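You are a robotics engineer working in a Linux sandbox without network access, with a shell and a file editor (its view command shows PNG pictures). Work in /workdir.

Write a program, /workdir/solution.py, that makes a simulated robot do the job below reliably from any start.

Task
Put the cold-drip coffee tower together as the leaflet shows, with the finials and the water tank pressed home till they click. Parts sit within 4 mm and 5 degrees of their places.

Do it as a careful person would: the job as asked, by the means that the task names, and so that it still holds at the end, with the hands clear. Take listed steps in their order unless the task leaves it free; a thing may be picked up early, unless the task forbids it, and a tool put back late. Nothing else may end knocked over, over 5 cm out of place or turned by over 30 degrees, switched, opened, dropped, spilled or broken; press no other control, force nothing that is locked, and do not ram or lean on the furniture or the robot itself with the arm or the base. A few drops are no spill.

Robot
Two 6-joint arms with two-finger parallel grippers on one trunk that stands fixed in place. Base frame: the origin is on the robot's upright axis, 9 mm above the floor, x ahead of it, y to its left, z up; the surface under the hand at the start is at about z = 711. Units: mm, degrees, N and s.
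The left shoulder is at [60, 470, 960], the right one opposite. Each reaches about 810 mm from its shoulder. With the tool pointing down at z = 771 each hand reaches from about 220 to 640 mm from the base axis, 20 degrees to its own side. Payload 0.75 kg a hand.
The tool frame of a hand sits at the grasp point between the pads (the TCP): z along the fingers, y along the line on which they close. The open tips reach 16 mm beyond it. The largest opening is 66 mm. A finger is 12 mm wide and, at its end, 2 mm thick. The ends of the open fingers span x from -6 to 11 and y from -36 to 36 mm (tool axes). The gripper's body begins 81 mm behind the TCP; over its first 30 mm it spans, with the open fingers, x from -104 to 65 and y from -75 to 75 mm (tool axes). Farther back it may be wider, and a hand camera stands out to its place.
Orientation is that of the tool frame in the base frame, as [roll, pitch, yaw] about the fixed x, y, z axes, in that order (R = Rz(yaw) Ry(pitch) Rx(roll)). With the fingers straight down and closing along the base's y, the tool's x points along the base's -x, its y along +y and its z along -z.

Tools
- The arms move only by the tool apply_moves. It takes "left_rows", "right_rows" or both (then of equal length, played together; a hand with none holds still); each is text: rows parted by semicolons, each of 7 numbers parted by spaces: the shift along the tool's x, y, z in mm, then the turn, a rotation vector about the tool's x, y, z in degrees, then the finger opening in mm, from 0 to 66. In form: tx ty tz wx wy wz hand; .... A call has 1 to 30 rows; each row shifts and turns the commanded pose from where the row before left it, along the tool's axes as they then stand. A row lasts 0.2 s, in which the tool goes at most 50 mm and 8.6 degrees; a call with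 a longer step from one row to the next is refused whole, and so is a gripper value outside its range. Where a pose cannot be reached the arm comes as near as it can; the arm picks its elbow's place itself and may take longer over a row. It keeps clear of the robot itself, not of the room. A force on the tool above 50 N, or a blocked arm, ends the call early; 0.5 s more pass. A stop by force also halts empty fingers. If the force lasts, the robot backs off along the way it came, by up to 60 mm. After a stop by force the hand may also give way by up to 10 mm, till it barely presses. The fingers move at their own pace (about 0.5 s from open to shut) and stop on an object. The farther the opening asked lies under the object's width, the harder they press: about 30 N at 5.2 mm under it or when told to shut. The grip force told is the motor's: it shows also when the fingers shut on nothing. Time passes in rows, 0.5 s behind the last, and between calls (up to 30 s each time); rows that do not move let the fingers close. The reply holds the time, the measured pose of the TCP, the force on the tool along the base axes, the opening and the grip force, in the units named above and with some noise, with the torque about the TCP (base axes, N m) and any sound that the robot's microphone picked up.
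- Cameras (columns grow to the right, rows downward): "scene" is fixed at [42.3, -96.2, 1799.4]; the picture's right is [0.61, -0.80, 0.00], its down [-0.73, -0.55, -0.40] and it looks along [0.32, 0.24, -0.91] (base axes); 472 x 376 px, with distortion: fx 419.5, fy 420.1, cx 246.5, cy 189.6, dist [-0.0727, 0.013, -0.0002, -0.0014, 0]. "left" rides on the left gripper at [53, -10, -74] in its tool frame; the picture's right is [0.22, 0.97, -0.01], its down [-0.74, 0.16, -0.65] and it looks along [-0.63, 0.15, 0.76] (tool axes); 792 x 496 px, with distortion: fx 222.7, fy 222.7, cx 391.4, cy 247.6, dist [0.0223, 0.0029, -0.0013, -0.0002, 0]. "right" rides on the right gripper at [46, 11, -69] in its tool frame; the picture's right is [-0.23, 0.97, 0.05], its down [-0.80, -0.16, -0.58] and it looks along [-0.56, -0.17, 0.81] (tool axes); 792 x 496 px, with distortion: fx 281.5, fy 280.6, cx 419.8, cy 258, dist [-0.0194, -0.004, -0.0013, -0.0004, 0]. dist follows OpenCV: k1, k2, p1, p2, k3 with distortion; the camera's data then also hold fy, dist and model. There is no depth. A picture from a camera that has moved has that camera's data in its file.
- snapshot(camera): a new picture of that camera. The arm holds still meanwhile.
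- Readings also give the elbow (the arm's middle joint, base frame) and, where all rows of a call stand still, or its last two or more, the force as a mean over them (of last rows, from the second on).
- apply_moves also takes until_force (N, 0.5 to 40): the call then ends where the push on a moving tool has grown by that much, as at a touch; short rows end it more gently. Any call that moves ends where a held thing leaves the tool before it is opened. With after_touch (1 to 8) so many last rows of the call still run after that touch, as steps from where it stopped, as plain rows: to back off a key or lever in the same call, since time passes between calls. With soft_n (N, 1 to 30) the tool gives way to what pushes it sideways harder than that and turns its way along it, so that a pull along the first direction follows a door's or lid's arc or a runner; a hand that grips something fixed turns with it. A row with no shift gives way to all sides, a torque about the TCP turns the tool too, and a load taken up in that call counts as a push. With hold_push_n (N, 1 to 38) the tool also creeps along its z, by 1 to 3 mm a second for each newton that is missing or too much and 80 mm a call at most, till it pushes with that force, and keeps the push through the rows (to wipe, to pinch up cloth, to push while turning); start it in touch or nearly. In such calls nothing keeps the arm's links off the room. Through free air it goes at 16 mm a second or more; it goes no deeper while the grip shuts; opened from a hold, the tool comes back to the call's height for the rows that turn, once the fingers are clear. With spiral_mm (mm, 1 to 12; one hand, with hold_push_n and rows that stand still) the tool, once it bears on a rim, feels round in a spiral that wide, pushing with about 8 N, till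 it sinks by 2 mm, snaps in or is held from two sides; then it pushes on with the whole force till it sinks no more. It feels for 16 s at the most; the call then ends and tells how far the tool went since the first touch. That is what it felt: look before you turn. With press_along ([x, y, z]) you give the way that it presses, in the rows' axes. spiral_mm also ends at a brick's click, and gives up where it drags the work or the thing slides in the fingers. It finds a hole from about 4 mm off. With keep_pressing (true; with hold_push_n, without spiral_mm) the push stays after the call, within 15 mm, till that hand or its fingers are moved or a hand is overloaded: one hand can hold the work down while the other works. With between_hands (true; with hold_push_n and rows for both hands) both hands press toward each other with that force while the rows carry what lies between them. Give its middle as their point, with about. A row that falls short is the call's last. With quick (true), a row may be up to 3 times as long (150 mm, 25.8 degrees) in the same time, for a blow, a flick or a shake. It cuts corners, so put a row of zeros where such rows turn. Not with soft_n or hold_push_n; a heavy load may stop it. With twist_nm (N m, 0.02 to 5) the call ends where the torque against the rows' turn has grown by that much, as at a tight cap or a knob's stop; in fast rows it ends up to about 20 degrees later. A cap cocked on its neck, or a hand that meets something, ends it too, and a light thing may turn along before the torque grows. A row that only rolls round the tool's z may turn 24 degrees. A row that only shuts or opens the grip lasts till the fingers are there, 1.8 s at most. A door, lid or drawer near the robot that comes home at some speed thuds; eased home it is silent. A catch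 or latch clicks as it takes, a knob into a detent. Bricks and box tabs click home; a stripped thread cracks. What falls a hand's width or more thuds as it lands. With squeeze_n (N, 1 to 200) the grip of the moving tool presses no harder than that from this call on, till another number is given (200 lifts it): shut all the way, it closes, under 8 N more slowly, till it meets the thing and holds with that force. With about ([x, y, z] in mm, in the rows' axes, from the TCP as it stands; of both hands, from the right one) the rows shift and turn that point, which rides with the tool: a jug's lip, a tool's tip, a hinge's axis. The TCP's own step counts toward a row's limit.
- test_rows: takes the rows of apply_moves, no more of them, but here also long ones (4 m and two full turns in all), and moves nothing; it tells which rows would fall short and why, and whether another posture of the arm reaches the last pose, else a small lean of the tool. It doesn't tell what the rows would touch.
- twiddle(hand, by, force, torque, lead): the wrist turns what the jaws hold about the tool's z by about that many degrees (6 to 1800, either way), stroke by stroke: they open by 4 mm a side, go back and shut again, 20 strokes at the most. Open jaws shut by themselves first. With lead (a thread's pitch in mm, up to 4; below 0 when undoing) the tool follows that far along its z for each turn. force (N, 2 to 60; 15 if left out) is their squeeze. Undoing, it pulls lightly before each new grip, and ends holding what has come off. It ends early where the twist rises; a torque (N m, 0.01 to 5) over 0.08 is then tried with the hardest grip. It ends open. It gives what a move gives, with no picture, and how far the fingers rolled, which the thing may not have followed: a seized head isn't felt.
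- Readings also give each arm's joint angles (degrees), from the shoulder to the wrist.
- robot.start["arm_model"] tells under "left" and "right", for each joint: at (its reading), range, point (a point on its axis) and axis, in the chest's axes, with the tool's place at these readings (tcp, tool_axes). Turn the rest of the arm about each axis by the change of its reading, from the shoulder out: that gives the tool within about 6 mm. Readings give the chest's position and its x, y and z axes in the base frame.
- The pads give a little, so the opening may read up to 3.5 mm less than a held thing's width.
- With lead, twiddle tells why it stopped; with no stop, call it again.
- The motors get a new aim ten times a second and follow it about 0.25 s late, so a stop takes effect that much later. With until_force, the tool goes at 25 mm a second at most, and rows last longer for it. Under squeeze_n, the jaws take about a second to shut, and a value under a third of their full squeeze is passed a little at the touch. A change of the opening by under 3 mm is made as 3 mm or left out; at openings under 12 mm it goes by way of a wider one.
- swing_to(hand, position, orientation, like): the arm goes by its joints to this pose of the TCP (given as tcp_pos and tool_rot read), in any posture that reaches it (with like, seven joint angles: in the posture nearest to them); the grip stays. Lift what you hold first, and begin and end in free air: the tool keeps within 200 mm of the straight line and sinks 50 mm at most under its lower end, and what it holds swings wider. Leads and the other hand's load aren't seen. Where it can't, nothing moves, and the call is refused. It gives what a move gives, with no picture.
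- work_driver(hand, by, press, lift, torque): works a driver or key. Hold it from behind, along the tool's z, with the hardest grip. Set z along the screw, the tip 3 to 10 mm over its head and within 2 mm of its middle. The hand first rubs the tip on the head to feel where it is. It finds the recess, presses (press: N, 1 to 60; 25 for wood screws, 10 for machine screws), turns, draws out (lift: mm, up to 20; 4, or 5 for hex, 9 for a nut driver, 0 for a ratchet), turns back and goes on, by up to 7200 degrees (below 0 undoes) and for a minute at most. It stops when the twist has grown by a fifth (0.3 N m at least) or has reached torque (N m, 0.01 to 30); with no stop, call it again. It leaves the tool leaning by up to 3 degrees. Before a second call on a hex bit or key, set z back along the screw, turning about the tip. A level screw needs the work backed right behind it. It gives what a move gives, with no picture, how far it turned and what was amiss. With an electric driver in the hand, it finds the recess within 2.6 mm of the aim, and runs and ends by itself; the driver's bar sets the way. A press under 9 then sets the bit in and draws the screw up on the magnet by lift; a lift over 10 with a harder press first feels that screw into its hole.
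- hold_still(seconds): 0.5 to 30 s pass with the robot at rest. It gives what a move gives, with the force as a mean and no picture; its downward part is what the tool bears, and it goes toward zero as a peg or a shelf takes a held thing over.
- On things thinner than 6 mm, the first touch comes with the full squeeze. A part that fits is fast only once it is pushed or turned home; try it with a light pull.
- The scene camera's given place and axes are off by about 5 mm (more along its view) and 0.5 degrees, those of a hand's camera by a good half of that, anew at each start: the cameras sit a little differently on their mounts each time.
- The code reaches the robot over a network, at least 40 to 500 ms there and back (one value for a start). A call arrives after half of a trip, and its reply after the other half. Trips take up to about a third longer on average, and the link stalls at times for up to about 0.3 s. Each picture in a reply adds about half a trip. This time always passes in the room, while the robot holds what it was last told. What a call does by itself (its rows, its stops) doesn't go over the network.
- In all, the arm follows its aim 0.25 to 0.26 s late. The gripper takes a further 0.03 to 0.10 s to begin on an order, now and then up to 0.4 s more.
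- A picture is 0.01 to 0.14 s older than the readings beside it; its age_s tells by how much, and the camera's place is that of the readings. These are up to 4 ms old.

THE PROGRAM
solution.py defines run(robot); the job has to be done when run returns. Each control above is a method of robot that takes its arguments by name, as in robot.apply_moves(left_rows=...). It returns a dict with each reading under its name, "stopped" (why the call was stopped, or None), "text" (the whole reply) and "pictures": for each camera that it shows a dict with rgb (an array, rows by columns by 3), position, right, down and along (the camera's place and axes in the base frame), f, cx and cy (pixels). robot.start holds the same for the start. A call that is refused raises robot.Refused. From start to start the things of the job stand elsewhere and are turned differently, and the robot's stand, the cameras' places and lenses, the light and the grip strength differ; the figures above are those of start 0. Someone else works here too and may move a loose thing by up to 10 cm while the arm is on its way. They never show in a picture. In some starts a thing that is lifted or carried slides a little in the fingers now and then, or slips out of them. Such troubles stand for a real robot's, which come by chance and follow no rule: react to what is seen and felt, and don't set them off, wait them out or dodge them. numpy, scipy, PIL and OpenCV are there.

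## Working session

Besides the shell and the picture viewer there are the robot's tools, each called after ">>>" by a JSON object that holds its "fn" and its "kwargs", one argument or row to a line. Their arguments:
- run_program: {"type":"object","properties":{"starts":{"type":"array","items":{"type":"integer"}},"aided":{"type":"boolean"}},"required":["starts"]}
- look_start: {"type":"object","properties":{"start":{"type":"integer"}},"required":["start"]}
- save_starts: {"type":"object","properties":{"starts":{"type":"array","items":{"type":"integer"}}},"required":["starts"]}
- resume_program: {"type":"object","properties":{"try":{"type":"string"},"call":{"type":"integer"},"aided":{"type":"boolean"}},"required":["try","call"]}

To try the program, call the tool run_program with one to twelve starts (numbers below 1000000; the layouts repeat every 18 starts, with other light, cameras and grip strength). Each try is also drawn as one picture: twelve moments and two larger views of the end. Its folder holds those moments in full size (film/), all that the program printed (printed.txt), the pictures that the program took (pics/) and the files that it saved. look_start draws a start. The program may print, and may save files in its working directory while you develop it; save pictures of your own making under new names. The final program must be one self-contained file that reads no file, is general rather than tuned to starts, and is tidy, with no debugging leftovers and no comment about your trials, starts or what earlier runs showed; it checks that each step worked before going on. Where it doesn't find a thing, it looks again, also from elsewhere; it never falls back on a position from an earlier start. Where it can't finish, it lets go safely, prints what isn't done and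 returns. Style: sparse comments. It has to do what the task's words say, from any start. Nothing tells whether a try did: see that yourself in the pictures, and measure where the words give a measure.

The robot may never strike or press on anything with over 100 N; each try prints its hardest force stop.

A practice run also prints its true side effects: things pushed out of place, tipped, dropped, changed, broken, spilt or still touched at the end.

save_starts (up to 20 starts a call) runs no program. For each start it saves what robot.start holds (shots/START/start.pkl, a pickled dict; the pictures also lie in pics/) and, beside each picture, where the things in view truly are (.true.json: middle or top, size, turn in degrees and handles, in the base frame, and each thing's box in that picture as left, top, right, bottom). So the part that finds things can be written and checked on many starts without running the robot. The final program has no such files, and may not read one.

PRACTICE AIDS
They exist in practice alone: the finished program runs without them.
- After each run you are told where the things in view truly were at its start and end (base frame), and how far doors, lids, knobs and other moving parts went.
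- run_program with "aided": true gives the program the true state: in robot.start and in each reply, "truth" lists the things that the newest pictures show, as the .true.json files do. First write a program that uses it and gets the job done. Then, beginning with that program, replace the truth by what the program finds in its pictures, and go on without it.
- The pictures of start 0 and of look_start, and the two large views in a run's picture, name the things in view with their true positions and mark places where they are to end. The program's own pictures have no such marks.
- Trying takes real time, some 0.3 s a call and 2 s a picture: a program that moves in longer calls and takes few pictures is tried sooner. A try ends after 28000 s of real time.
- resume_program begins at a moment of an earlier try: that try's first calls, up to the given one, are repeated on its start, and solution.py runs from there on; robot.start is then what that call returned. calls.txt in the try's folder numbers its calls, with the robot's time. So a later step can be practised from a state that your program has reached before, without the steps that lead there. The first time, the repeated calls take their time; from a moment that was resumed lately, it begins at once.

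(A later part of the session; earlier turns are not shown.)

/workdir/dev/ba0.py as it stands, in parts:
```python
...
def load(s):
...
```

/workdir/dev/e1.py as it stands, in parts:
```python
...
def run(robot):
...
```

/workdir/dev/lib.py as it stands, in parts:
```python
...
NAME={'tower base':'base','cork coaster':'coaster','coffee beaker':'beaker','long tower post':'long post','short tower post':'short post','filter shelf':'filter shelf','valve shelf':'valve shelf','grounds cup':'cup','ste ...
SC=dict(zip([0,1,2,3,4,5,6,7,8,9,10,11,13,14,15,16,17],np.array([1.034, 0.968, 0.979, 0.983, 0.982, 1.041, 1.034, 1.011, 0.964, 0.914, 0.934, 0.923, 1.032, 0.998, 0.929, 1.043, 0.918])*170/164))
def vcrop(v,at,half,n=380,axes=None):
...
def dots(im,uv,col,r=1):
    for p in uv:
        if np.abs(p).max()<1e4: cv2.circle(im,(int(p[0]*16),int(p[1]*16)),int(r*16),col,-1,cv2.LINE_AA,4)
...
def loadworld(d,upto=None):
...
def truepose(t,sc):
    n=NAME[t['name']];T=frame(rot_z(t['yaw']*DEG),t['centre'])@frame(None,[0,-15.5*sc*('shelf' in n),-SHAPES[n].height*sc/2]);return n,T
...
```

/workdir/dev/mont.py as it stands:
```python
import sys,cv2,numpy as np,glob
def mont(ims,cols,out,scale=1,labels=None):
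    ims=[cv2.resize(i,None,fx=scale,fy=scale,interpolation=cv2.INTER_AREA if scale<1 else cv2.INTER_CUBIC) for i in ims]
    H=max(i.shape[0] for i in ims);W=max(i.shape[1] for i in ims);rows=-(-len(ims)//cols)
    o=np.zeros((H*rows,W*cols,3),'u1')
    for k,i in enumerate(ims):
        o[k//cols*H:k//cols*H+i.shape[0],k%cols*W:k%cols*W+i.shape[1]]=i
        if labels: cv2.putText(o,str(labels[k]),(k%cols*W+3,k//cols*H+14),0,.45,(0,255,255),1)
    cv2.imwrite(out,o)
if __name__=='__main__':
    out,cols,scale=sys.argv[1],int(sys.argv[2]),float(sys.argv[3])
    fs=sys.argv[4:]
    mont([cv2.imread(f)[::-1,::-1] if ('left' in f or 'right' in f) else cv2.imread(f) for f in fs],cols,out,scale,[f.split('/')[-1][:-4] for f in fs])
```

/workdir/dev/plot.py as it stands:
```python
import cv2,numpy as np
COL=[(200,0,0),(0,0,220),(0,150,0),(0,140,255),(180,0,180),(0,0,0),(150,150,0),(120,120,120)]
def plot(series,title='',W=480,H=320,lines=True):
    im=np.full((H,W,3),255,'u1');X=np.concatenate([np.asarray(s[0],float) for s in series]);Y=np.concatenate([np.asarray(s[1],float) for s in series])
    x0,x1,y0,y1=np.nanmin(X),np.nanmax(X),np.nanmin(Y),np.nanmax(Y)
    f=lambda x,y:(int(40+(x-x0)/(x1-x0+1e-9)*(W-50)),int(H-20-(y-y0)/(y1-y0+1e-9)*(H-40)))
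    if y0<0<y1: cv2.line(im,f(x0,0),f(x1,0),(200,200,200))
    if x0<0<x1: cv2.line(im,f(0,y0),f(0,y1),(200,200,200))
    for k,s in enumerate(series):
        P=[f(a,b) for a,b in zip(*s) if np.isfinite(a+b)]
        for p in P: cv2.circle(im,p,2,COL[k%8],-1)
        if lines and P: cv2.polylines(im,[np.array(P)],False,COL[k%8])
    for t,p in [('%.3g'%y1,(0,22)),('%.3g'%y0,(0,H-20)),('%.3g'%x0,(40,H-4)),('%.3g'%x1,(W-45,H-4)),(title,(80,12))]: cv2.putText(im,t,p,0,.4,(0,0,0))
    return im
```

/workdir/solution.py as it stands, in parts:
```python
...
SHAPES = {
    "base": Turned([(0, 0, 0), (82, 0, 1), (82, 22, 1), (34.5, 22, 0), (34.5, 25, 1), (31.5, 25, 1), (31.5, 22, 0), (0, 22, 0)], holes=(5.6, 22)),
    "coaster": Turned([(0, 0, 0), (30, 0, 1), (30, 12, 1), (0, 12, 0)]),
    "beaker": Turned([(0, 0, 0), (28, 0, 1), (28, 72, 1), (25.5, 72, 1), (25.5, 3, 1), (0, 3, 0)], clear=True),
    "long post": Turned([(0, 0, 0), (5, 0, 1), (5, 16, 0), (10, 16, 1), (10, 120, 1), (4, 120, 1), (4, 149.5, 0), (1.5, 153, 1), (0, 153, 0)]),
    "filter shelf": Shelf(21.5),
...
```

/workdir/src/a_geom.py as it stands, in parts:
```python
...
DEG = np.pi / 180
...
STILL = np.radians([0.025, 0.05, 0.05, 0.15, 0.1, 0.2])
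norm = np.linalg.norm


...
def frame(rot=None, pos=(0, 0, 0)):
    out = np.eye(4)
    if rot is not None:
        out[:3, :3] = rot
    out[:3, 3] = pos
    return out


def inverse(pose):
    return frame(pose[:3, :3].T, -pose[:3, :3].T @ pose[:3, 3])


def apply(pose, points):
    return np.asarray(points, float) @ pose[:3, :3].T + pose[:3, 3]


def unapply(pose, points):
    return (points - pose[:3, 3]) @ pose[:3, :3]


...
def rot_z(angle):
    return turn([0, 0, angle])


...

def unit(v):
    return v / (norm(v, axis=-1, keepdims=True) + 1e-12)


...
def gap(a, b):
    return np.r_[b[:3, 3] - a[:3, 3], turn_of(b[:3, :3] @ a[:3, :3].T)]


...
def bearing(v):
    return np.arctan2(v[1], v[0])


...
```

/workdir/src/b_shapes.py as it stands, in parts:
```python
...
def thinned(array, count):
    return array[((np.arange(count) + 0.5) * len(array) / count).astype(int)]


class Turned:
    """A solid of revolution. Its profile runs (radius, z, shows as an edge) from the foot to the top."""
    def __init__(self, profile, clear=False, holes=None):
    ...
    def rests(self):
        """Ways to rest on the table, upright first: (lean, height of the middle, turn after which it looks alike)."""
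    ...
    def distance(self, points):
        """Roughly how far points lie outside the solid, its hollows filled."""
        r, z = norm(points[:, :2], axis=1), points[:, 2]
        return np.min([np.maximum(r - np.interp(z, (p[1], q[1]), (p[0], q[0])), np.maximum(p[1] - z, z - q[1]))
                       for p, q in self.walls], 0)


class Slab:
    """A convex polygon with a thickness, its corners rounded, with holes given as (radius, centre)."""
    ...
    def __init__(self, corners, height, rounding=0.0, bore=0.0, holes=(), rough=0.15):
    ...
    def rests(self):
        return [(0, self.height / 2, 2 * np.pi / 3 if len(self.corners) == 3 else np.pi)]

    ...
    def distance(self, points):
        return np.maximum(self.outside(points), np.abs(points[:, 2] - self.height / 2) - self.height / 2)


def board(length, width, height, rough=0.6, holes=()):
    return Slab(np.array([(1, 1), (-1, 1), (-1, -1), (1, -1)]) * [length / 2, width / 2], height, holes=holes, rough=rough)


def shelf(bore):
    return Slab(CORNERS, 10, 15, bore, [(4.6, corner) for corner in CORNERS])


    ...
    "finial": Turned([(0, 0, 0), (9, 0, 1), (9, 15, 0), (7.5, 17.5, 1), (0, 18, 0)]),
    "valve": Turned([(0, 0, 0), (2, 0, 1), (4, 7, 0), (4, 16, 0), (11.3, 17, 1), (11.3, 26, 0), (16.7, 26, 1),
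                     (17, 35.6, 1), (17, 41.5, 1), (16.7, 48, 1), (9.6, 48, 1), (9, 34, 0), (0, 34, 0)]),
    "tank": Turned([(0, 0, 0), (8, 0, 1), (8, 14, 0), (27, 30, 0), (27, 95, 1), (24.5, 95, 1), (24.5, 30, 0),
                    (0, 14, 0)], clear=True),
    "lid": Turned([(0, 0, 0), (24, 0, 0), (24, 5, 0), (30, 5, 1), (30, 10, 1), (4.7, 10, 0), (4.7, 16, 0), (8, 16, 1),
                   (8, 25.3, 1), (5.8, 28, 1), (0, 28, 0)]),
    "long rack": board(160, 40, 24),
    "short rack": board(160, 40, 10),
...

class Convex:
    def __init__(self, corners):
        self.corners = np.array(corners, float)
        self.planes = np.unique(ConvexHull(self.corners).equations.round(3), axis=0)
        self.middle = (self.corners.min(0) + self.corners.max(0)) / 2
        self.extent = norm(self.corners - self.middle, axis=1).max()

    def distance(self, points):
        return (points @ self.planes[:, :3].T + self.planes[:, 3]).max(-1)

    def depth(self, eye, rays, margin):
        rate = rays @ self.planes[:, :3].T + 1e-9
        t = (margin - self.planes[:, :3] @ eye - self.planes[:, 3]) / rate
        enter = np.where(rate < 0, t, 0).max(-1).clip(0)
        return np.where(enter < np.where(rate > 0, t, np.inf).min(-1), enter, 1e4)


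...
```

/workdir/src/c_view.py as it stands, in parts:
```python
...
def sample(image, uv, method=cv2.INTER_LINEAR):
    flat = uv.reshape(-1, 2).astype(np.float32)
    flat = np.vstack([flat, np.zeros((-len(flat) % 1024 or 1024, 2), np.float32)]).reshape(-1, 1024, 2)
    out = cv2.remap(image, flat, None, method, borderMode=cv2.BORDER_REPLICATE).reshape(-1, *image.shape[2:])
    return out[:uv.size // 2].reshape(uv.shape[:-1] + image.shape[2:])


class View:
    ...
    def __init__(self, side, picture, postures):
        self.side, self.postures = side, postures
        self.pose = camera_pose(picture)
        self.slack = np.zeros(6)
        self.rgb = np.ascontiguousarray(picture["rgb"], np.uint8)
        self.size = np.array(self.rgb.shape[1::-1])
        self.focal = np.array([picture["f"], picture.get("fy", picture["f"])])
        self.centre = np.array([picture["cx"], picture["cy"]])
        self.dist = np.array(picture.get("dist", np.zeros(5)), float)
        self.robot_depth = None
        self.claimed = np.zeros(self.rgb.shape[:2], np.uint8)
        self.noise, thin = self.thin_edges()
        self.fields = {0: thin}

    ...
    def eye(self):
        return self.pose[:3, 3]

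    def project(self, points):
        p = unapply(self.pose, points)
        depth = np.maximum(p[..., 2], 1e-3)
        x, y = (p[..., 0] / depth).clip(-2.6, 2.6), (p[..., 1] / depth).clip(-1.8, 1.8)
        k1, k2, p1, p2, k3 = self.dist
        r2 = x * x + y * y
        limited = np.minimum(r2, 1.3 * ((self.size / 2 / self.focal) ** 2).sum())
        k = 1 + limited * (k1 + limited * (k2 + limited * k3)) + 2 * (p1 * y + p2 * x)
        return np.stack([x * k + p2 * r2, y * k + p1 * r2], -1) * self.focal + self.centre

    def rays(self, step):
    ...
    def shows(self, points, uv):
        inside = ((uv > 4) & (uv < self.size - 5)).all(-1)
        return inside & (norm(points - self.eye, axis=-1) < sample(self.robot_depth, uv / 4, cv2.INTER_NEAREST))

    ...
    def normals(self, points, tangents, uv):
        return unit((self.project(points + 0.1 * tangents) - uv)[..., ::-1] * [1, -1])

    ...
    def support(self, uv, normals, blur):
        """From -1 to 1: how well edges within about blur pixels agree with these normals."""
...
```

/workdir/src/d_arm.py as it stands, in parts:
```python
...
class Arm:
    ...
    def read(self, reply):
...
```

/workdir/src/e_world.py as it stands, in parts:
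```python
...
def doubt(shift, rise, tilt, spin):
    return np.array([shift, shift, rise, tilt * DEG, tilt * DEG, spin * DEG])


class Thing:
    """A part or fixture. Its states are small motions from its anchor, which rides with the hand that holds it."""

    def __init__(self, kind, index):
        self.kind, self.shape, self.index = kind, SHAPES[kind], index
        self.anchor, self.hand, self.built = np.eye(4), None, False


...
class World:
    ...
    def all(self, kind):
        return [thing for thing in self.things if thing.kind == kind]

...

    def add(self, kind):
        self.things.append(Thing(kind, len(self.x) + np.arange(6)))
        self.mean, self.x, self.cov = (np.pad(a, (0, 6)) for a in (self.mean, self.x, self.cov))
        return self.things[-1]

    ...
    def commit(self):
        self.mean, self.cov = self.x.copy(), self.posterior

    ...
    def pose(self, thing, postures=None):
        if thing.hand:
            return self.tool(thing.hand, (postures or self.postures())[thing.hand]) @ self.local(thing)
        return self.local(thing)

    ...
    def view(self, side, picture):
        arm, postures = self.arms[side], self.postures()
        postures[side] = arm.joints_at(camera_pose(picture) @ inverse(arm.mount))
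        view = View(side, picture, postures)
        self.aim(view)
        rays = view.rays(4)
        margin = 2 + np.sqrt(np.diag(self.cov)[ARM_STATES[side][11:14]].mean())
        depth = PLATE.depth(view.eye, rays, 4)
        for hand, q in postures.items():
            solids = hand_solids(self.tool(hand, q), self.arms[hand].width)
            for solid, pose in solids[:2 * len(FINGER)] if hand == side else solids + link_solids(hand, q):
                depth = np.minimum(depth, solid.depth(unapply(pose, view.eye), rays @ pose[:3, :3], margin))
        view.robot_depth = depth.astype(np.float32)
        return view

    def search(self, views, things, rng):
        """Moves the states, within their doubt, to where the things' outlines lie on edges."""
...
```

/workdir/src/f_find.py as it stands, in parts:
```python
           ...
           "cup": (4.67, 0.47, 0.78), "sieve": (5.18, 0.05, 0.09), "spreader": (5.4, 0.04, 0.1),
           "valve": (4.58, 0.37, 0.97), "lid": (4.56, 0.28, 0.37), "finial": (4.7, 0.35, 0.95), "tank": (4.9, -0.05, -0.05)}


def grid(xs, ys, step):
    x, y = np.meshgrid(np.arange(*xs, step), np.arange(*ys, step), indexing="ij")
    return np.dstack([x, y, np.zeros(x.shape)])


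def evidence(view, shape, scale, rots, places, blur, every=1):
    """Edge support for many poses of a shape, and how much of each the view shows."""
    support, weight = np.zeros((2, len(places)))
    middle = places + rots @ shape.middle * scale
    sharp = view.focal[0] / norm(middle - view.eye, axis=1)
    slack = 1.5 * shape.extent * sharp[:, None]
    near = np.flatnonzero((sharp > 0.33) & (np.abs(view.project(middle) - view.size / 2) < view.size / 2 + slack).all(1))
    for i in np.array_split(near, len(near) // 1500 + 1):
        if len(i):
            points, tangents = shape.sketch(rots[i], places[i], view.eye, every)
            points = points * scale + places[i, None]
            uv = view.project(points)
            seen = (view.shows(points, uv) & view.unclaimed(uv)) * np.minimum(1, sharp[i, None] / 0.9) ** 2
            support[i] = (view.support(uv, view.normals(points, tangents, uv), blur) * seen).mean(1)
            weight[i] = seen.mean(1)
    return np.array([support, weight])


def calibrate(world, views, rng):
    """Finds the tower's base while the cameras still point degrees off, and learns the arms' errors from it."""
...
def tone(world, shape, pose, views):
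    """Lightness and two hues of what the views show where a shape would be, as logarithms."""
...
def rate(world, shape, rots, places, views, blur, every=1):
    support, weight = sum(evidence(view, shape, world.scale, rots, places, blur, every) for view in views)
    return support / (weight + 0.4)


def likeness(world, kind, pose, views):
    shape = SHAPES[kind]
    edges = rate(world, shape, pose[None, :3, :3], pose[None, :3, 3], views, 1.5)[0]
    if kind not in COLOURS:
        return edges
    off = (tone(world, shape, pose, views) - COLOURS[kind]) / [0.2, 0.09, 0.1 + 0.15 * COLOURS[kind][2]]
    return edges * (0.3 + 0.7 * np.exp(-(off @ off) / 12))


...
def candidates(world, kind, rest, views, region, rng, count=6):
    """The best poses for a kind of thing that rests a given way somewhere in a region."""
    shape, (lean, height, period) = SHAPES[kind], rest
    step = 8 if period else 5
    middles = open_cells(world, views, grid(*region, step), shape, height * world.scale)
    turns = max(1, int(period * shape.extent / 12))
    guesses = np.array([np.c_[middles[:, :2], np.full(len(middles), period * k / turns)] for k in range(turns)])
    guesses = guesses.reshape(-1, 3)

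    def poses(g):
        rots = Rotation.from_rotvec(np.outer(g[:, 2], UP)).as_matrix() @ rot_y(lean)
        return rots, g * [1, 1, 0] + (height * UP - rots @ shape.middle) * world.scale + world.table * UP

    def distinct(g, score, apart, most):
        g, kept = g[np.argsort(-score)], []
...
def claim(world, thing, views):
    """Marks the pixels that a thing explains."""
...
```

```bash
cd /workdir/dev; cat > t3.py <<'E'
exec(open("/workdir/dev/lib.py").read())
def opt(f,x,sig,n=60,it=14):
    rng=np.random.default_rng(0);x=np.array(x,float);sig=np.array(sig,float)
    for k in range(it):
        X=x+rng.normal(size=(n,len(x)))*sig;X[0]=x;b=3 if k<it//2 else 1.5;S=np.array([f(a,b) for a in X]);e=X[np.argsort(-S)[:8]];x=e.mean(0);sig=.5*sig+.55*e.std(0)
    return x,f(x,1.5)
for s in map(int,sys.argv[1:]):
    w,V,tr=pickle.load(open(f'/tmp/w{s}.pkl','rb'));off=gap(truepose(tr[0],SC[s])[1],w.pose(w.things[0]))[:3];out=[]
    for kind,h in (('long post',24),('short post',10),('stand',34)):
        if kind!='stand':
            P=np.array([truepose(t,SC[s])[1][:3,3]+off for t in tr if NAME[t['name']]==kind]);P=P[np.argsort(P[:,1])];c=P.mean(0);c[2]=w.table;F=frame(rot_z(bearing(P[2]-P[0])),c);x0=[0,0,0,155,38,h];sg=[2,2,.02,8,4,4]
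            if kind=='long post': FL=F
        else:
            F=max(candidates(w,'stand',SHAPES['stand'].rests()[0],V,((c[0]-120,c[0]+160),(c[1]+120,c[1]+260)),np.random.default_rng(0)),key=lambda p:likeness(w,'stand',p,V));x0=[0,0,0,125,50,h];sg=[6,3,.03,10,5,4]
        VV=[v for v in V if norm(v.eye-F[:3,3])<480]
        def f(a,b):
            T=F@frame(rot_z(a[2]),[a[0],a[1],0]);return rate(w,board(*a[3:]),T[None,:3,:3],T[None,:3,3],VV,b)[0]
        x,sc=opt(f,x0,sg,40,12);T=inverse(FL)@F@frame(rot_z(x[2]),[x[0],x[1],0]);out.append('%s %s %.2f @%s %d'%(kind[:5],x[3:].round(),sc,T[:2,3].round(),bearing(T[:,0])/DEG))
    print(s,round(w.scale,2),*out,flush=True)
E
export OMP_NUM_THREADS=1 OPENBLAS_NUM_THREADS=1; python3 t3.py 0 1 2 5 & python3 t3.py 7 9 10 11; wait
```

```text
0 1.07 long  [152.  41.  23.] 0.48 @[-1. -1.] 0 short [113.  33.   8.] 0.19 @[17. 88.] -17 stand [130.  46.  32.] 0.77 @[155.  44.] 90
7 1.03 long  [152.  41.  24.] 0.49 @[-1. -0.] 0 short [152.  32.   9.] 0.41 @[-2. 94.] 0 stand [131.  46.  33.] 0.76 @[153.  45.] -89
1 0.99 long  [151.  40.  25.] 0.45 @[-0.  1.] 0 short [151.  41.  11.] 0.57 @[-0. 91.] -1 stand [131.  47.  33.] 0.77 @[154.  45.] 89
9 0.94 long  [152.  41.  25.] 0.53 @[ 0. -1.] 0 short [151.  40.  10.] 0.65 @[-0. 90.] 0 stand [130.  47.  33.] 0.81 @[155.  45.] -89
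2 1.0 long  [152.  41.  24.] 0.38 @[ 1. -0.] 0 short [152.  40.   9.] 0.55 @[ 1. 90.] 0 stand [131.  47.  34.] 0.66 @[157.  44.] 89
10 0.96 long  [152.  42.  22.] 0.49 @[ 0. -0.] 0 short [157.  41.   7.] 0.57 @[ 2. 90.] 0 stand [132.  47.  33.] 0.81 @[155.  46.] -89
5 1.07 long  [151.  40.  24.] 0.49 @[-1. -0.] 0 short [151.  40.  10.] 0.60 @[-1. 89.] -1 stand [130.  46.  32.] 0.82 @[154.  44.] 89
11 0.95 long  [152.  41.  23.] 0.49 @[-1. -2.] 0 short [139.  18.   5.] 0.32 @[  8. 101.] 4 stand [131.  46.  32.] 0.79 @[154.  42.] -90
```

```bash
cd /workdir/dev; cat > t3.py <<'E'
exec(open("/workdir/dev/lib.py").read())
ims=[]
for s in map(int,sys.argv[1:]):
    w,V,tr=pickle.load(open(f'/tmp/w{s}.pkl','rb'));y=w.pose(w.things[0])[1,3]
    C=candidates(w,'tank',(np.pi/2,27,2*np.pi),V,((180,720),(y-590,y+590)),np.random.default_rng(0));T=max(C,key=lambda c:likeness(w,'tank',c,V));m=apply(T,SHAPES['tank'].middle*w.scale);print(s,m,w.scale,bearing(T[:,2])/DEG)
    def q(v):
        P=apply(T,SHAPES['tank'].cloud*w.scale);return v.shows(P,v.project(P)).mean()**4*v.focal[0]/norm(v.eye-m)*(1-abs(unit(v.eye-m)@T[:3,2]))
    for v in sorted(V,key=q)[::-1][:2]:
        z=unit(m-v.eye);ax=T[:3,2];yy=unit(np.cross(z,ax))
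        im,to=vcrop(v,m,70*w.scale,420,(ax,yy))
        for r,zz,_ in SHAPES['tank'].profile:
            dots(im,to(np.array([T[:3,3]+(ax*zz+yy*r*g)*w.scale for g in(1,-1)])),(0,255,0),1.5)
        ims.append(im)
mont(ims,3,'../v/a.png')
E
python3 t3.py 1 9 10
```

```text
1 [584.91 443.84 743.32] 0.994839797079715 -37.53673296725194
9 [435.58 472.51 736.47] 0.9373643410190479 119.59143920843027
10 [544.61 453.66 749.83] 0.9589319095397812 66.74468024350033
```

View /workdir/v/a.png

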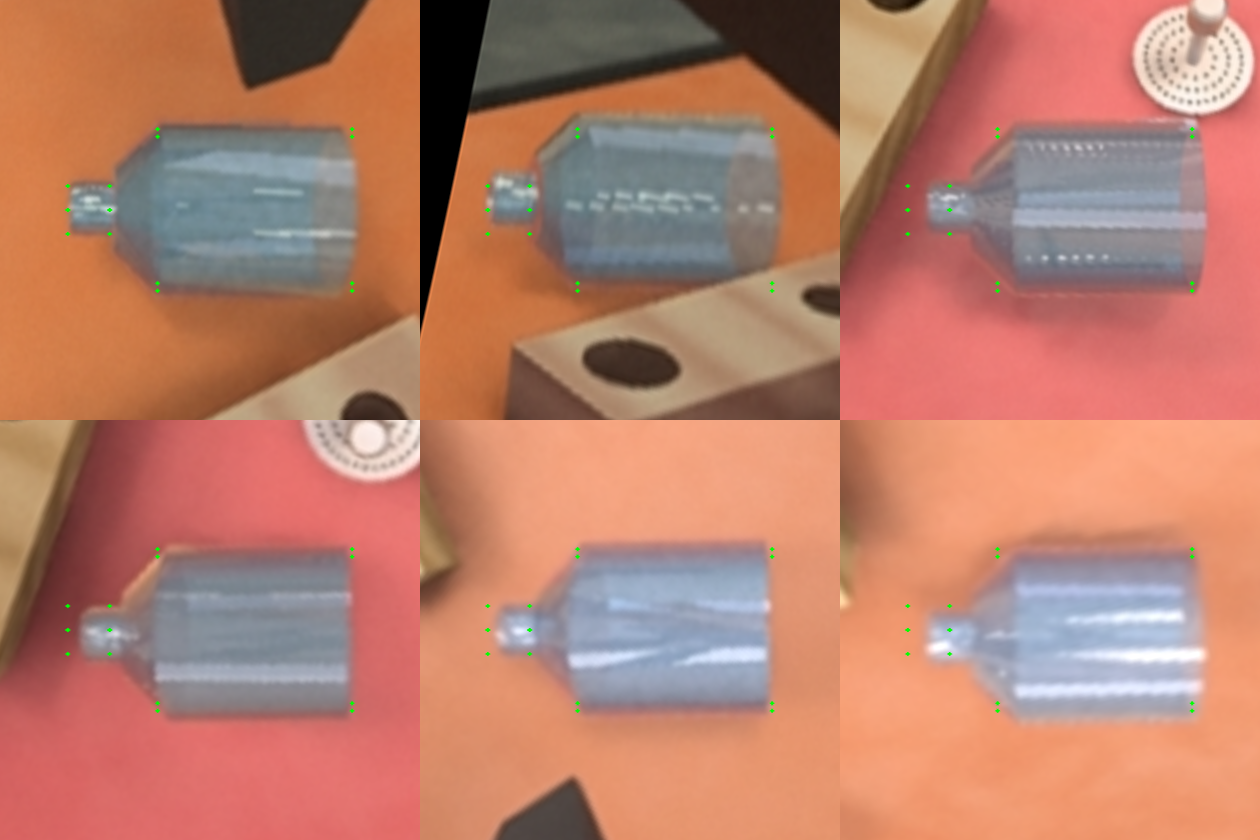

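```bash
cd /workdir/dev; python3 - <<'E'
s=open('../src/b_shapes.py').read()
a=s.index('    "tank": Turned');b=s.index('    "lid": Turned')
s=s[:a]+'''    "tank": Turned([(0, 0, 0), (8.3, 0, 1), (8.3, 14.5, 0), (11, 14.5, 0), (28, 30.5, 1), (28, 91, 1), (25.5, 91, 1),
                    (25.5, 31, 0), (0, 15, 0)], clear=True),
'''+s[b:]
a=s.index('    "long rack"');b=s.index('class Convex')
s=s[:a]+'''}
FIXTURES = {"long rack": (152, 40, 24), "short rack": (152, 40, 10), "stand": (130, 46, 33), "leaflet": (300, 425, 2)}


'''+s[b:]
a=s.index('def board');b=s.index('def shelf')
s=s[:a]+'''def board(length, width, height):
    return Slab(np.array([(1, 1), (-1, 1), (-1, -1), (1, -1)]) * [length / 2, width / 2], height, rough=0.6)


'''+s[b:]
open('../src/b_shapes.py','w').write(s)
s=open('../src/e_world.py').read()
s=s.replace('''    def __init__(self, kind, index):
        self.kind, self.shape, self.index = kind, SHAPES[kind], index''','''    def __init__(self, kind, shape, index):
        self.kind, self.shape, self.index = kind, shape, index''')
s=s.replace('''    def add(self, kind):
        self.things.append(Thing(kind, len(self.x) + np.arange(6)))''','''    def shape(self, kind):
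        return SHAPES.get(kind) or board(*np.divide(FIXTURES[kind], self.scale))

    def add(self, kind):
        self.things.append(Thing(kind, self.shape(kind), len(self.x) + np.arange(6)))''')
open('../src/e_world.py','w').write(s)
E
cat > t3.py <<'E'
exec(open("/workdir/dev/lib.py").read())
for k,s in SHAPES.items(): print(k,np.round(s.rests(),2).tolist())
ims=[]
for s in map(int,sys.argv[1:]):
    w,V,tr=pickle.load(open(f'/tmp/w{s}.pkl','rb'))
    ims+=[V[i].rgb[::-1,::-1,::-1] for i in (10,11,22)]
mont(ims,3,'../v/a.png',.55)
E
python3 t3.py 1 9
```

```text
base [[0.0, 12.5, 0.0], [1.57, 82.0, 6.28], [3.14, 12.5, 0.0]]
coaster [[0.0, 6.0, 0.0], [1.57, 30.0, 6.28], [3.14, 6.0, 0.0]]
beaker [[0.0, 36.0, 0.0], [1.57, 28.0, 6.28], [3.14, 36.0, 0.0]]
long post [[0.0, 76.5, 0.0], [1.57, 10.0, 6.28]]
filter shelf [[0.0, 5.0, 2.09]]
cup [[0.0, 33.0, 0.0], [1.57, 27.0, 6.28], [3.14, 33.0, 0.0], [1.08, 32.77, 6.28]]
sieve [[0.0, 21.75, 0.0], [1.95, 13.4, 6.28]]
spreader [[0.0, 8.4, 0.0], [1.57, 30.0, 6.28], [3.14, 8.4, 0.0]]
short post [[0.0, 55.0, 0.0], [1.57, 10.0, 6.28]]
valve shelf [[0.0, 5.0, 2.09]]
finial [[0.0, 9.0, 0.0], [1.57, 9.0, 6.28]]
valve [[0.0, 24.0, 0.0], [3.14, 24.0, 0.0], [1.06, 13.55, 6.28]]
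tank [[0.0, 45.5, 0.0], [1.57, 28.0, 6.28], [3.14, 45.5, 0.0], [1.0, 31.66, 6.28]]
lid [[0.0, 14.0, 0.0], [3.14, 14.0, 0.0], [2.5, 14.69, 6.28]]
```

View /workdir/v/a.png

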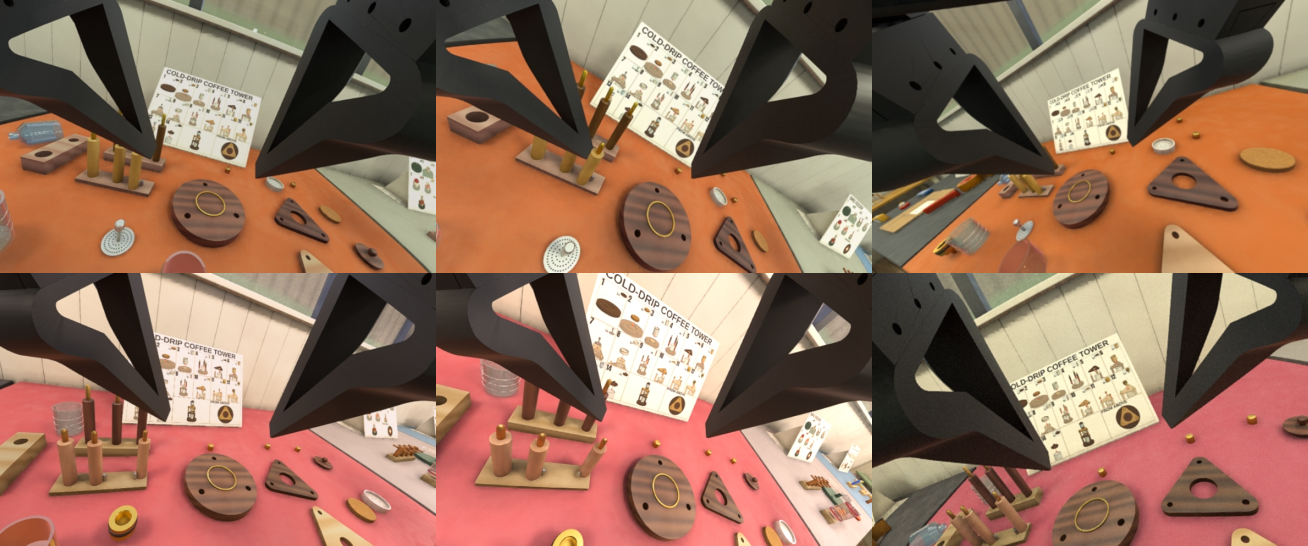

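```bash
cd /workdir/dev; cat > t3.py <<'E'
exec(open("/workdir/dev/lib.py").read())
for s in map(int,sys.argv[1:]):
    w,V,tr=pickle.load(open(f'/tmp/w{s}.pkl','rb'));B=w.pose(w.things[0])[:3,3];rng=np.random.default_rng(0)
    u=np.linspace(-.5,.5,20);L=np.r_[np.c_[0*u,u],np.c_[u+.5,0*u-.5],np.c_[u+.5,0*u+.5],np.c_[0*u+1,u]];Tn=np.repeat([[0,1,0],[1,0,0],[1,0,0],[0,1,0]],20,0)
    def f(X,b):
        R=Rotation.from_euler('ZY',X[:,2:4]).as_matrix().transpose(0,2,1);P=np.dstack([L*X[:,None,4:6],np.zeros((len(X),80))])@R+np.c_[X[:,:2],w.table+X[:,6]][:,None];t=Tn@R;a=c=0
        for v in [V[i] for i in (5,6,10,11,17,18,22,23)]:
            uv=v.project(P);m=v.shows(P,uv);a=a+v.support(uv,v.normals(P,t,uv),b)*m;c=c+m
        return (a/(c+.5)).mean(1)
    X=np.array([620,B[1],0,-1,297,420,1])+rng.normal(size=(8000,7))*[45,35,.1,.12,0,0,0]
    for k in range(16):
        S=f(X,5 if k<6 else 3 if k<11 else 1.5);e=X[np.argsort(-S)[:20]];X=np.r_[e,np.repeat(e,40,0)+rng.normal(size=(800,7))*[6,6,.02,.03,8,6,2]*.87**k]
    print(s,B.round(),e[0],S.max().round(2),flush=True)
E
sed -i 's/\[6,6,.02,.03,8,6,2\]/np.array([6,6,.02,.03,8,6,2])/' t3.py
export OMP_NUM_THREADS=1 OPENBLAS_NUM_THREADS=1; python3 t3.py 0 1 2 5 4 & python3 t3.py 7 9 10 11 8; wait
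```

```text
7 [476.  20. 715.] [621.99  34.37   0.1   -1.05 300.42 418.17   3.61] 0.69
0 [428. 189. 711.] [633.43 222.99  -0.03  -1.04 295.66 420.58   4.17] 0.58
1 [407.  20. 716.] [659.94  35.21  -0.25  -1.04 303.58 418.91   4.41] 0.68
9 [398.  14. 711.] [632.64  49.82   0.14  -1.05 299.47 410.06   5.59] 0.61
2 [ 353. -109.  723.] [625.63 -91.03  -0.26  -1.06 294.5  420.43   2.09] 0.59
10 [322.  43. 724.] [618.07  -0.98   0.01  -1.07 301.66 418.13   0.15] 0.66
5 [410. 163. 716.] [623.75 156.43  -0.18  -1.06 269.26 412.16   4.  ] 0.6
11 [353.  71. 722.] [651.08  55.45   0.06  -1.05 301.17 419.28   2.05] 0.65
4 [400. 112. 727.] [563.45 154.09   0.12  -1.05 301.53 420.81   4.68] 0.64
8 [336. -21. 714.] [630.87 -49.18   0.03  -1.05 300.64 420.27   4.01] 0.63
```

```bash
cd /workdir/dev; python3 - <<'E'
s=open('../src/b_shapes.py').read()
s=s.replace('(300, 425, 2)','(300, 420, 2)')
open('../src/b_shapes.py','w').write(s)
s=open('../src/f_find.py').read()
s=s.replace('''def likeness(world, kind, pose, views):
    shape = SHAPES[kind]''','''def likeness(world, kind, pose, views):
    shape = world.shape(kind)''')
s=s.replace("shape, (lean, height, period) = SHAPES[kind], rest","shape, (lean, height, period) = world.shape(kind), rest")
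s=s.replace("np.full(len(middles), period * k / turns)]","np.full(len(middles), period * (k / turns - 0.5))]")
s=s.replace("step = 8 if period else 5","step = 12 if shape.extent > 150 else 8 if period else 5")
s+='''

def identify(world, kinds, views, region, rng, least, any_way=False):
    """Yields (kind, pose) for as many of these kinds as it finds, the likeliest first. The caller claims each."""
    kinds, pool = list(kinds), []
    for kind in dict.fromkeys(kinds):
        rests = [USUAL_REST[kind]] * (kind in USUAL_REST) if kind in USUAL_REST else []
        rests = list(dict.fromkeys(rests + world.shape(kind).rests()))
        for rest in rests if any_way and kind in SHAPES else rests[:1]:
            pool += [(likeness(world, kind, pose, views), kind, pose)
                     for pose in candidates(world, kind, rest, views, region, rng)]
    while pool:
        pool.sort(key=lambda entry: entry[0])
        score, kind, pose = pool.pop()
        if kind in kinds and score > least and not overlaps(world, kind, pose):
            now = likeness(world, kind, pose, views)
            if now < score - 0.02:
                pool.append((now, kind, pose))
            else:
                kinds.remove(kind)
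                yield kind, pose


def overlaps(world, kind, pose):
    points = apply(pose, thinned(world.shape(kind).cloud, 80) * world.scale)
    return any(np.mean(thing.shape.distance(unapply(world.pose(thing), points) / world.scale) < -3) > 0.2
               for thing in world.things)


def settle(world, thing, pose, spread=3.0):
    """Notes a thing as resting on the table at about this pose."""
    flat = abs(pose[2, 2]) > 0.999 and thing.kind not in ("long post", "short post", "valve")
    world.put(thing, pose, doubt(spread, 0.3, 0.3, 3) if flat else doubt(spread, 2, 3, 4))
'''
s=s.replace("rests = [USUAL_REST[kind]] * (kind in USUAL_REST) if kind in USUAL_REST else []\n        rests = list(dict.fromkeys(rests + world.shape(kind).rests()))","rests = USUAL_RESTS.get(kind, []) + world.shape(kind).rests()")
s=s.replace('''

def grid(''','''
USUAL_RESTS = {"long post": [(0, 84.5, 0)], "short post": [(0, 65, 0)], "tank": [(np.pi / 2, 28, 2 * np.pi)],
               "leaflet": [(-60 * DEG, 132, 0.8)]}
ORDER = (["coaster", "beaker"] + ["long post"] * 3 + ["filter shelf", "cup", "sieve", "spreader"] + ["short post"] * 3
         + ["valve shelf"] + ["finial"] * 3 + ["valve", "tank", "lid"])


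def grid(''',1).replace("\n\nUSUAL","\nUSUAL")
open('../src/f_find.py','w').write(s)
E
cat > t.py <<'E'
exec(open("/workdir/dev/lib.py").read())
for s in map(int,sys.argv[1:]):
    t0=time.time();rng=np.random.default_rng(0)
    w,V,tr=loadworld(f'../runs/008_start{s}');calibrate(w,V,rng);y=w.pose(w.things[0])[1,3]
    claim(w,w.things[0],V);missing=ORDER+list(FIXTURES);out=[]
    for least,anyw in((.3,False),(.22,True)):
        for kind,pose in identify(w,missing,V,((170,760),(y-610,y+610)),rng,least,anyw):
            l=likeness(w,kind,pose,V);th=w.add(kind);settle(w,th,pose);claim(w,th,V);missing.remove(kind)
            if l<.4 or anyw: out.append('%s %d%s'%(kind,l*100,'!'*anyw))
        t1=time.time();q=w.fit(V,[t for t in w.things if t.kind in SHAPES]);t2=time.time()
        if not missing: break
    w.commit();off=gap(truepose(tr[0],SC[s])[1],w.pose(w.things[0]))[:3]
    E=[(min([99]+[norm(w.pose(th)[:3,3]-truepose(t,SC[s])[1][:3,3]-off) for th in w.all(NAME[t['name']])]),t['name']) for t in tr]
    print(s,round(t1-t0),round(t2-t1),'sc%.3f'%(w.scale-SC[s]),missing,out,[(n,int(e)) for e,n in E if e>4],[(t.kind,int(100*v[0])) for t,v in q.items() if v[0]<.4],flush=True)
    for a in w.arms.values(): a.robot=None
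    for v in V: v.fields={0:v.fields[0]}
    pickle.dump((w,V,tr),open(f'/tmp/w{s}.pkl','wb'))
E
export OMP_NUM_THREADS=1 OPENBLAS_NUM_THREADS=1; python3 t.py 0 1 2 3 4 5 & python3 t.py 6 7 8 9 10 11; wait
```

```text
6 58 2 sc-0.004 [] ['tank 35'] [] [('beaker', 37), ('tank', 28)]
0 58 2 sc-0.005 [] ['tank 34', 'finial 35', 'finial 36!'] [] [('beaker', 34), ('cup', 34), ('tank', 28)]
1 63 2 sc-0.004 [] ['short post 38', 'long post 39', 'finial 38', 'long rack 37', 'finial 33', 'finial 27!'] [] [('cup', 39), ('beaker', 33), ('tank', 25)]
7 76 2 sc-0.007 [] ['tank 42!'] [] [('beaker', 35), ('finial', 35), ('finial', 38), ('finial', 35), ('cup', 29), ('tank', 27)]
2 69 2 sc-0.006 [] ['tank 30!'] [] [('finial', 39), ('beaker', 32), ('tank', 21)]
8 75 2 sc-0.005 [] ['cup 38', 'short rack 39', 'long rack 38', 'short post 37', 'tank 37!'] [] [('beaker', 31), ('finial', 35), ('finial', 37), ('finial', 34), ('valve', 38), ('lid', 37), ('cup', 27), ('tank', 23)]
3 90 2 sc-0.005 ['valve'] ['long rack 35', 'tank 40!'] [('drip valve', 99)] [('beaker', 36), ('cup', 31), ('tank', 24)]
9 70 2 sc-0.007 [] ['tank 39', 'leaflet 36'] [] [('beaker', 35), ('tank', 28)]
10 64 2 sc-0.005 [] ['finial 39', 'tank 37', 'finial 34', 'finial 22!'] [] [('beaker', 35), ('cup', 31), ('tank', 28), ('finial', 24)]
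4 67 2 sc-0.006 [] ['finial 37', 'tank 36'] [] [('beaker', 33), ('cup', 36), ('tank', 29)]
5 64 2 sc-0.006 [] ['finial 37', 'long rack 36'] [] [('tank', 28)]
11 74 2 sc-0.005 [] ['short post 37', 'long rack 37', 'valve 35', 'short post 35', 'tank 35', 'short post 33!'] [('coffee beaker', 4)] [('cup', 31), ('beaker', 33), ('finial', 39), ('tank', 28)]
```

```bash
cd /workdir/dev; cat > t3.py <<'E'
exec(open("/workdir/dev/lib.py").read())
import cProfile,pstats
rng=np.random.default_rng(0)
w,V,tr=loadworld(f'../runs/008_start3');calibrate(w,V,rng);y=w.pose(w.things[0])[1,3];claim(w,w.things[0],V)
print([t for t in tr if 'valve' in t['name']])
def go():
    for k in dict.fromkeys(ORDER+list(FIXTURES)):
        t=time.time();list(identify(w,[k],V,((170,760),(y-610,y+610)),rng,.3));print(k,round(time.time()-t,1),end='; ')
cProfile.run('go()','/tmp/p');pstats.Stats('/tmp/p').sort_stats('tottime').print_stats(12)
E
cat > t2.py <<'E'
exec(open("/workdir/dev/lib.py").read())
C=collections.defaultdict(list)
for s in range(12):
    w,V,tr=pickle.load(open(f'/tmp/w{s}.pkl','rb'))
    for v in V: v.claimed[:]=0
    for t in w.things:
        if t.kind in('tank','finial'): C[t.kind].append(tone(w,t.shape,w.pose(t),V))
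for k in C: print(k,np.median(C[k],0),np.std(C[k],0))
print(np.array(C['tank']).T)
E
export OMP_NUM_THREADS=1 OPENBLAS_NUM_THREADS=1; python3 t2.py & python3 t3.py | grep -v '^$' | cut -c1-600; wait
```

```text
finial [4.61 0.38 1.04] [0.13 0.07 0.19]
tank [ 4.99 -0.05 -0.06] [0.07 0.03 0.05]
[[ 4.84  4.96  5.02  4.98  4.99  4.99  5.    5.02  5.04  4.98  5.13  4.93]
 [-0.07 -0.09 -0.04 -0.05 -0.05  0.   -0.05 -0.04 -0.06  0.02 -0.02  0.  ]
 [-0.04 -0.08 -0.02 -0.03 -0.07 -0.12 -0.04 -0.04 -0.18 -0.02 -0.13 -0.13]]
[{'name': 'valve shelf', 'centre': [403.0, -213.0, 715.0], 'size': [140.0, 126.0, 10.0], 'yaw': -109.0, 'tilt': 0, 'foot_top_z': [710.0, 721.0]}, {'name': 'drip valve', 'centre': [508.0, 425.0, 727.0], 'size': [35.0, 35.0, 49.0], 'yaw': 172.0, 'tilt': 90, 'foot_top_z': [703.0, 751.0]}]
coaster 1.5; beaker 1.5; long post 1.7; filter shelf 4.8; cup 1.4; sieve 1.3; spreader 1.3; short post 1.6; valve shelf 4.6; finial 1.2; valve 1.3; tank 10.6; lid 1.4; long rack 7.5; short rack 7.0; stand 6.3; leaflet 4.6; Mon Jan  4 10:25:39 2027    /tmp/p
         3850892 function calls in 59.768 seconds
   Ordered by: internal time
   List reduced from 249 to 12 due to restriction <12>
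   ncalls  tottime  percall  cumtime  percall filename:lineno(function)
   153927   13.413    0.000   13.413    0.000 {method 'reduce' of 'numpy.ufunc' objects}
    37833   10.646    0.000   16.549    0.000 /workdir/src/c_view.py:41(project)
     4680    5.641    0.001   58.103    0.012 /workdir/src/f_find.py:20(evidence)
    51738    5.570    0.000    5.570    0.000 {remap}
    37865    4.374    0.000    4.374    0.000 /workdir/src/a_geom.py:38(unapply)
    15771    2.945    0.000   15.766    0.001 /workdir/src/c_view.py:68(normals)
    17382    2.867    0.000   12.357    0.001 /workdir/src/c_view.py:56(shows)
     9278    2.742    0.000    2.757    0.000 /workdir/src/b_shapes.py:145(sketch)
     6493    2.626    0.000    3.900    0.001 /workdir/src/b_shapes.py:59(sketch)
    15771    1.367    0.000    5.551    0.000 /workdir/src/c_view.py:85(support)
    30802    1.025    0.000    5.363    0.000 /workdir/src/a_geom.py:66(unit)
```

```bash
cd /workdir/dev; python3 - <<'E'
import re,glob
s=open('../src/a_geom.py').read()
s=s.replace("norm = np.linalg.norm\n","")
s=s.replace('''def unit(v):
    return v / (norm(v, axis=-1, keepdims=True) + 1e-12)''','''def norm(v):
    return np.sqrt(np.einsum("...i,...i", v, v))


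def unit(v):
    return v / (norm(v)[..., None] + 1e-12)''')
open('../src/a_geom.py','w').write(s)
for f in glob.glob('../src/*.py'):
    s=open(f).read()
    out='';i=0
    for m in re.finditer(r'\bnorm\(',s):
        pass
    s2=s
    while True:
        changed=False
        for m in re.finditer(r'\bnorm\(',s2):
            d=1;j=m.end()
            while d: d+={'(':1,')':-1}.get(s2[j],0);j+=1
            inner=s2[m.end():j-1];k=re.search(r', axis=-?\d$',inner)
            if k: s2=s2[:m.end()]+inner[:k.start()]+s2[j-1:];changed=True;break
        if not changed: break
    open(f,'w').write(s2)
s=open('../src/c_view.py').read()
s=s.replace('''        p = unapply(self.pose, points)
        depth = np.maximum(p[..., 2], 1e-3)
        x, y = (p[..., 0] / depth).clip(-2.6, 2.6), (p[..., 1] / depth).clip(-1.8, 1.8)
        k1, k2, p1, p2, k3 = self.dist
        r2 = x * x + y * y
        limited = np.minimum(r2, 1.3 * ((self.size / 2 / self.focal) ** 2).sum())
        k = 1 + limited * (k1 + limited * (k2 + limited * k3)) + 2 * (p1 * y + p2 * x)
        return np.stack([x * k + p2 * r2, y * k + p1 * r2], -1) * self.focal + self.centre
''','''        back = inverse(self.pose).astype(points.dtype)
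        x, y, z = back[:3, :3] @ points.reshape(-1, 3).T + back[:3, 3:]
        z = np.maximum(z, 1e-3)
        x, y = (x / z).clip(-2.6, 2.6), (y / z).clip(-1.8, 1.8)
        fx, fy, cx, cy, k1, k2, p1, p2, k3, rim = self.lens
        r2 = x * x + y * y
        limited = np.minimum(r2, rim)
        k = 1 + limited * (k1 + limited * (k2 + limited * k3)) + 2 * (p1 * y + p2 * x)
        return np.stack([(x * k + p2 * r2) * fx + cx, (y * k + p1 * r2) * fy + cy], -1).reshape(*points.shape[:-1], 2)
''')
s=s.replace('''        self.robot_depth = None
''','''        self.lens = np.r_[self.focal, self.centre, self.dist, 1.3 * norm(self.size / 2 / self.focal) ** 2].tolist()
        self.robot_depth = None
''')
s=s.replace('''        inside = ((uv > 4) & (uv < self.size - 5)).all(-1)
        return inside & (norm(points - self.eye) < sample(self.robot_depth, uv / 4, cv2.INTER_NEAREST))''','''        return norm(points - self.eye.astype(points.dtype)) < sample(self.robot_depth, uv / 4, cv2.INTER_NEAREST)''')
s=s.replace('''        return unit((self.project(points + 0.1 * tangents) - uv)[..., ::-1] * [1, -1])''','''        along = unit(self.project(points + 0.2 * tangents) - uv)
        return np.stack([along[..., 1], -along[..., 0]], -1)''')
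open('../src/c_view.py','w').write(s)
s=open('../src/e_world.py').read()
s=s.replace("view.robot_depth = depth.astype(np.float32)","view.robot_depth = np.pad(depth[2:-2, 2:-2], 2).astype(np.float32)")
open('../src/e_world.py','w').write(s)
s=open('../src/f_find.py').read()
s=s.replace("            points = points * scale + places[i, None]\n","            points, tangents = np.float32(points * scale + places[i, None]), np.float32(tangents)\n")
s=s.replace("near = np.flatnonzero((sharp > 0.33) & (np.abs(view.project(middle) - view.size / 2) < view.size / 2 + slack).all(1))","inside = (np.abs(view.project(middle) - view.size / 2) < view.size / 2 + slack).all(1)\n    near = np.flatnonzero(inside & (sharp > (0.45 if every > 2 and shape.extent < 150 else 0.33)))")
s=s.replace("slack = 1.5 * shape.extent","slack = shape.extent")
s=s.replace('"finial": (4.7, 0.35, 0.95), "tank": (4.9, -0.05, -0.05)','"finial": (4.61, 0.38, 1.04), "tank": (4.99, -0.05, -0.06)')
open('../src/f_find.py','w').write(s)
s=open('../src/b_shapes.py').read()
s=s.replace('''(16.7, 26, 1),
                     (17, 35.6, 1), (17, 41.5, 1), (16.7, 48, 1)''','''(16.8, 26, 1),
                     (16.8, 35.6, 1), (16.8, 41.5, 1), (16.8, 48, 1)''')
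open('../src/b_shapes.py','w').write(s)
E
grep -n "axis=" ../src/*.py | cut -c1-150; export OMP_NUM_THREADS=1 OPENBLAS_NUM_THREADS=1; python3 t3.py | grep -v '^$' | cut -c1-300 | tail -n +2
```

```text
../src/b_shapes.py:87:        (r0, z0), (dr, dz) = self.profile[:-1, :2].T, np.diff(self.profile[:, :2], axis=0).T
../src/b_shapes.py:204:        self.planes = np.unique(ConvexHull(self.corners).equations.round(3), axis=0)
../src/c_view.py:112:        best = np.argsort(-np.minimum(strength, 6) / (2 + np.abs(place)), axis=1)[:, :keep]
../src/e_world.py:57:        length = np.cumsum(np.r_[0, spacing, np.minimum(norm(np.diff(uv, axis=0)), spacing)])
coaster 0.7; beaker 0.7; long post 0.8; filter shelf 1.9; cup 0.7; sieve 0.6; spreader 0.6; short post 0.8; valve shelf 2.0; finial 0.6; valve 0.7; tank 4.5; lid 0.7; long rack 2.7; short rack 2.7; stand 2.5; leaflet 2.5; Mon Jan  4 10:26:24 2027    /tmp/p
         3162503 function calls in 25.551 seconds
   Ordered by: internal time
   List reduced from 249 to 12 due to restriction <12>
   ncalls  tottime  percall  cumtime  percall filename:lineno(function)
     4680    4.686    0.001   24.369    0.005 /workdir/src/f_find.py:20(evidence)
    37962    3.940    0.000    3.940    0.000 {remap}
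    28646    3.295    0.000    4.435    0.000 /workdir/src/c_view.py:42(project)
    45207    2.159    0.000    2.159    0.000 {built-in method numpy._core._multiarray_umath.c_einsum}
     6300    1.796    0.000    1.803    0.000 /workdir/src/b_shapes.py:145(sketch)
     4876    1.512    0.000    2.324    0.000 /workdir/src/b_shapes.py:59(sketch)
    34018    1.117    0.000    1.117    0.000 {method 'reduce' of 'numpy.ufunc' objects}
    12790    1.052    0.000    2.903    0.000 /workdir/src/c_view.py:58(shows)
    11176    0.739    0.000    3.642    0.000 /workdir/src/c_view.py:87(support)
    22975    0.598    0.000    1.739    0.000 /workdir/src/a_geom.py:69(unit)
    11176    0.365    0.000    3.823    0.000 /workdir/src/c_view.py:69(normals)
```

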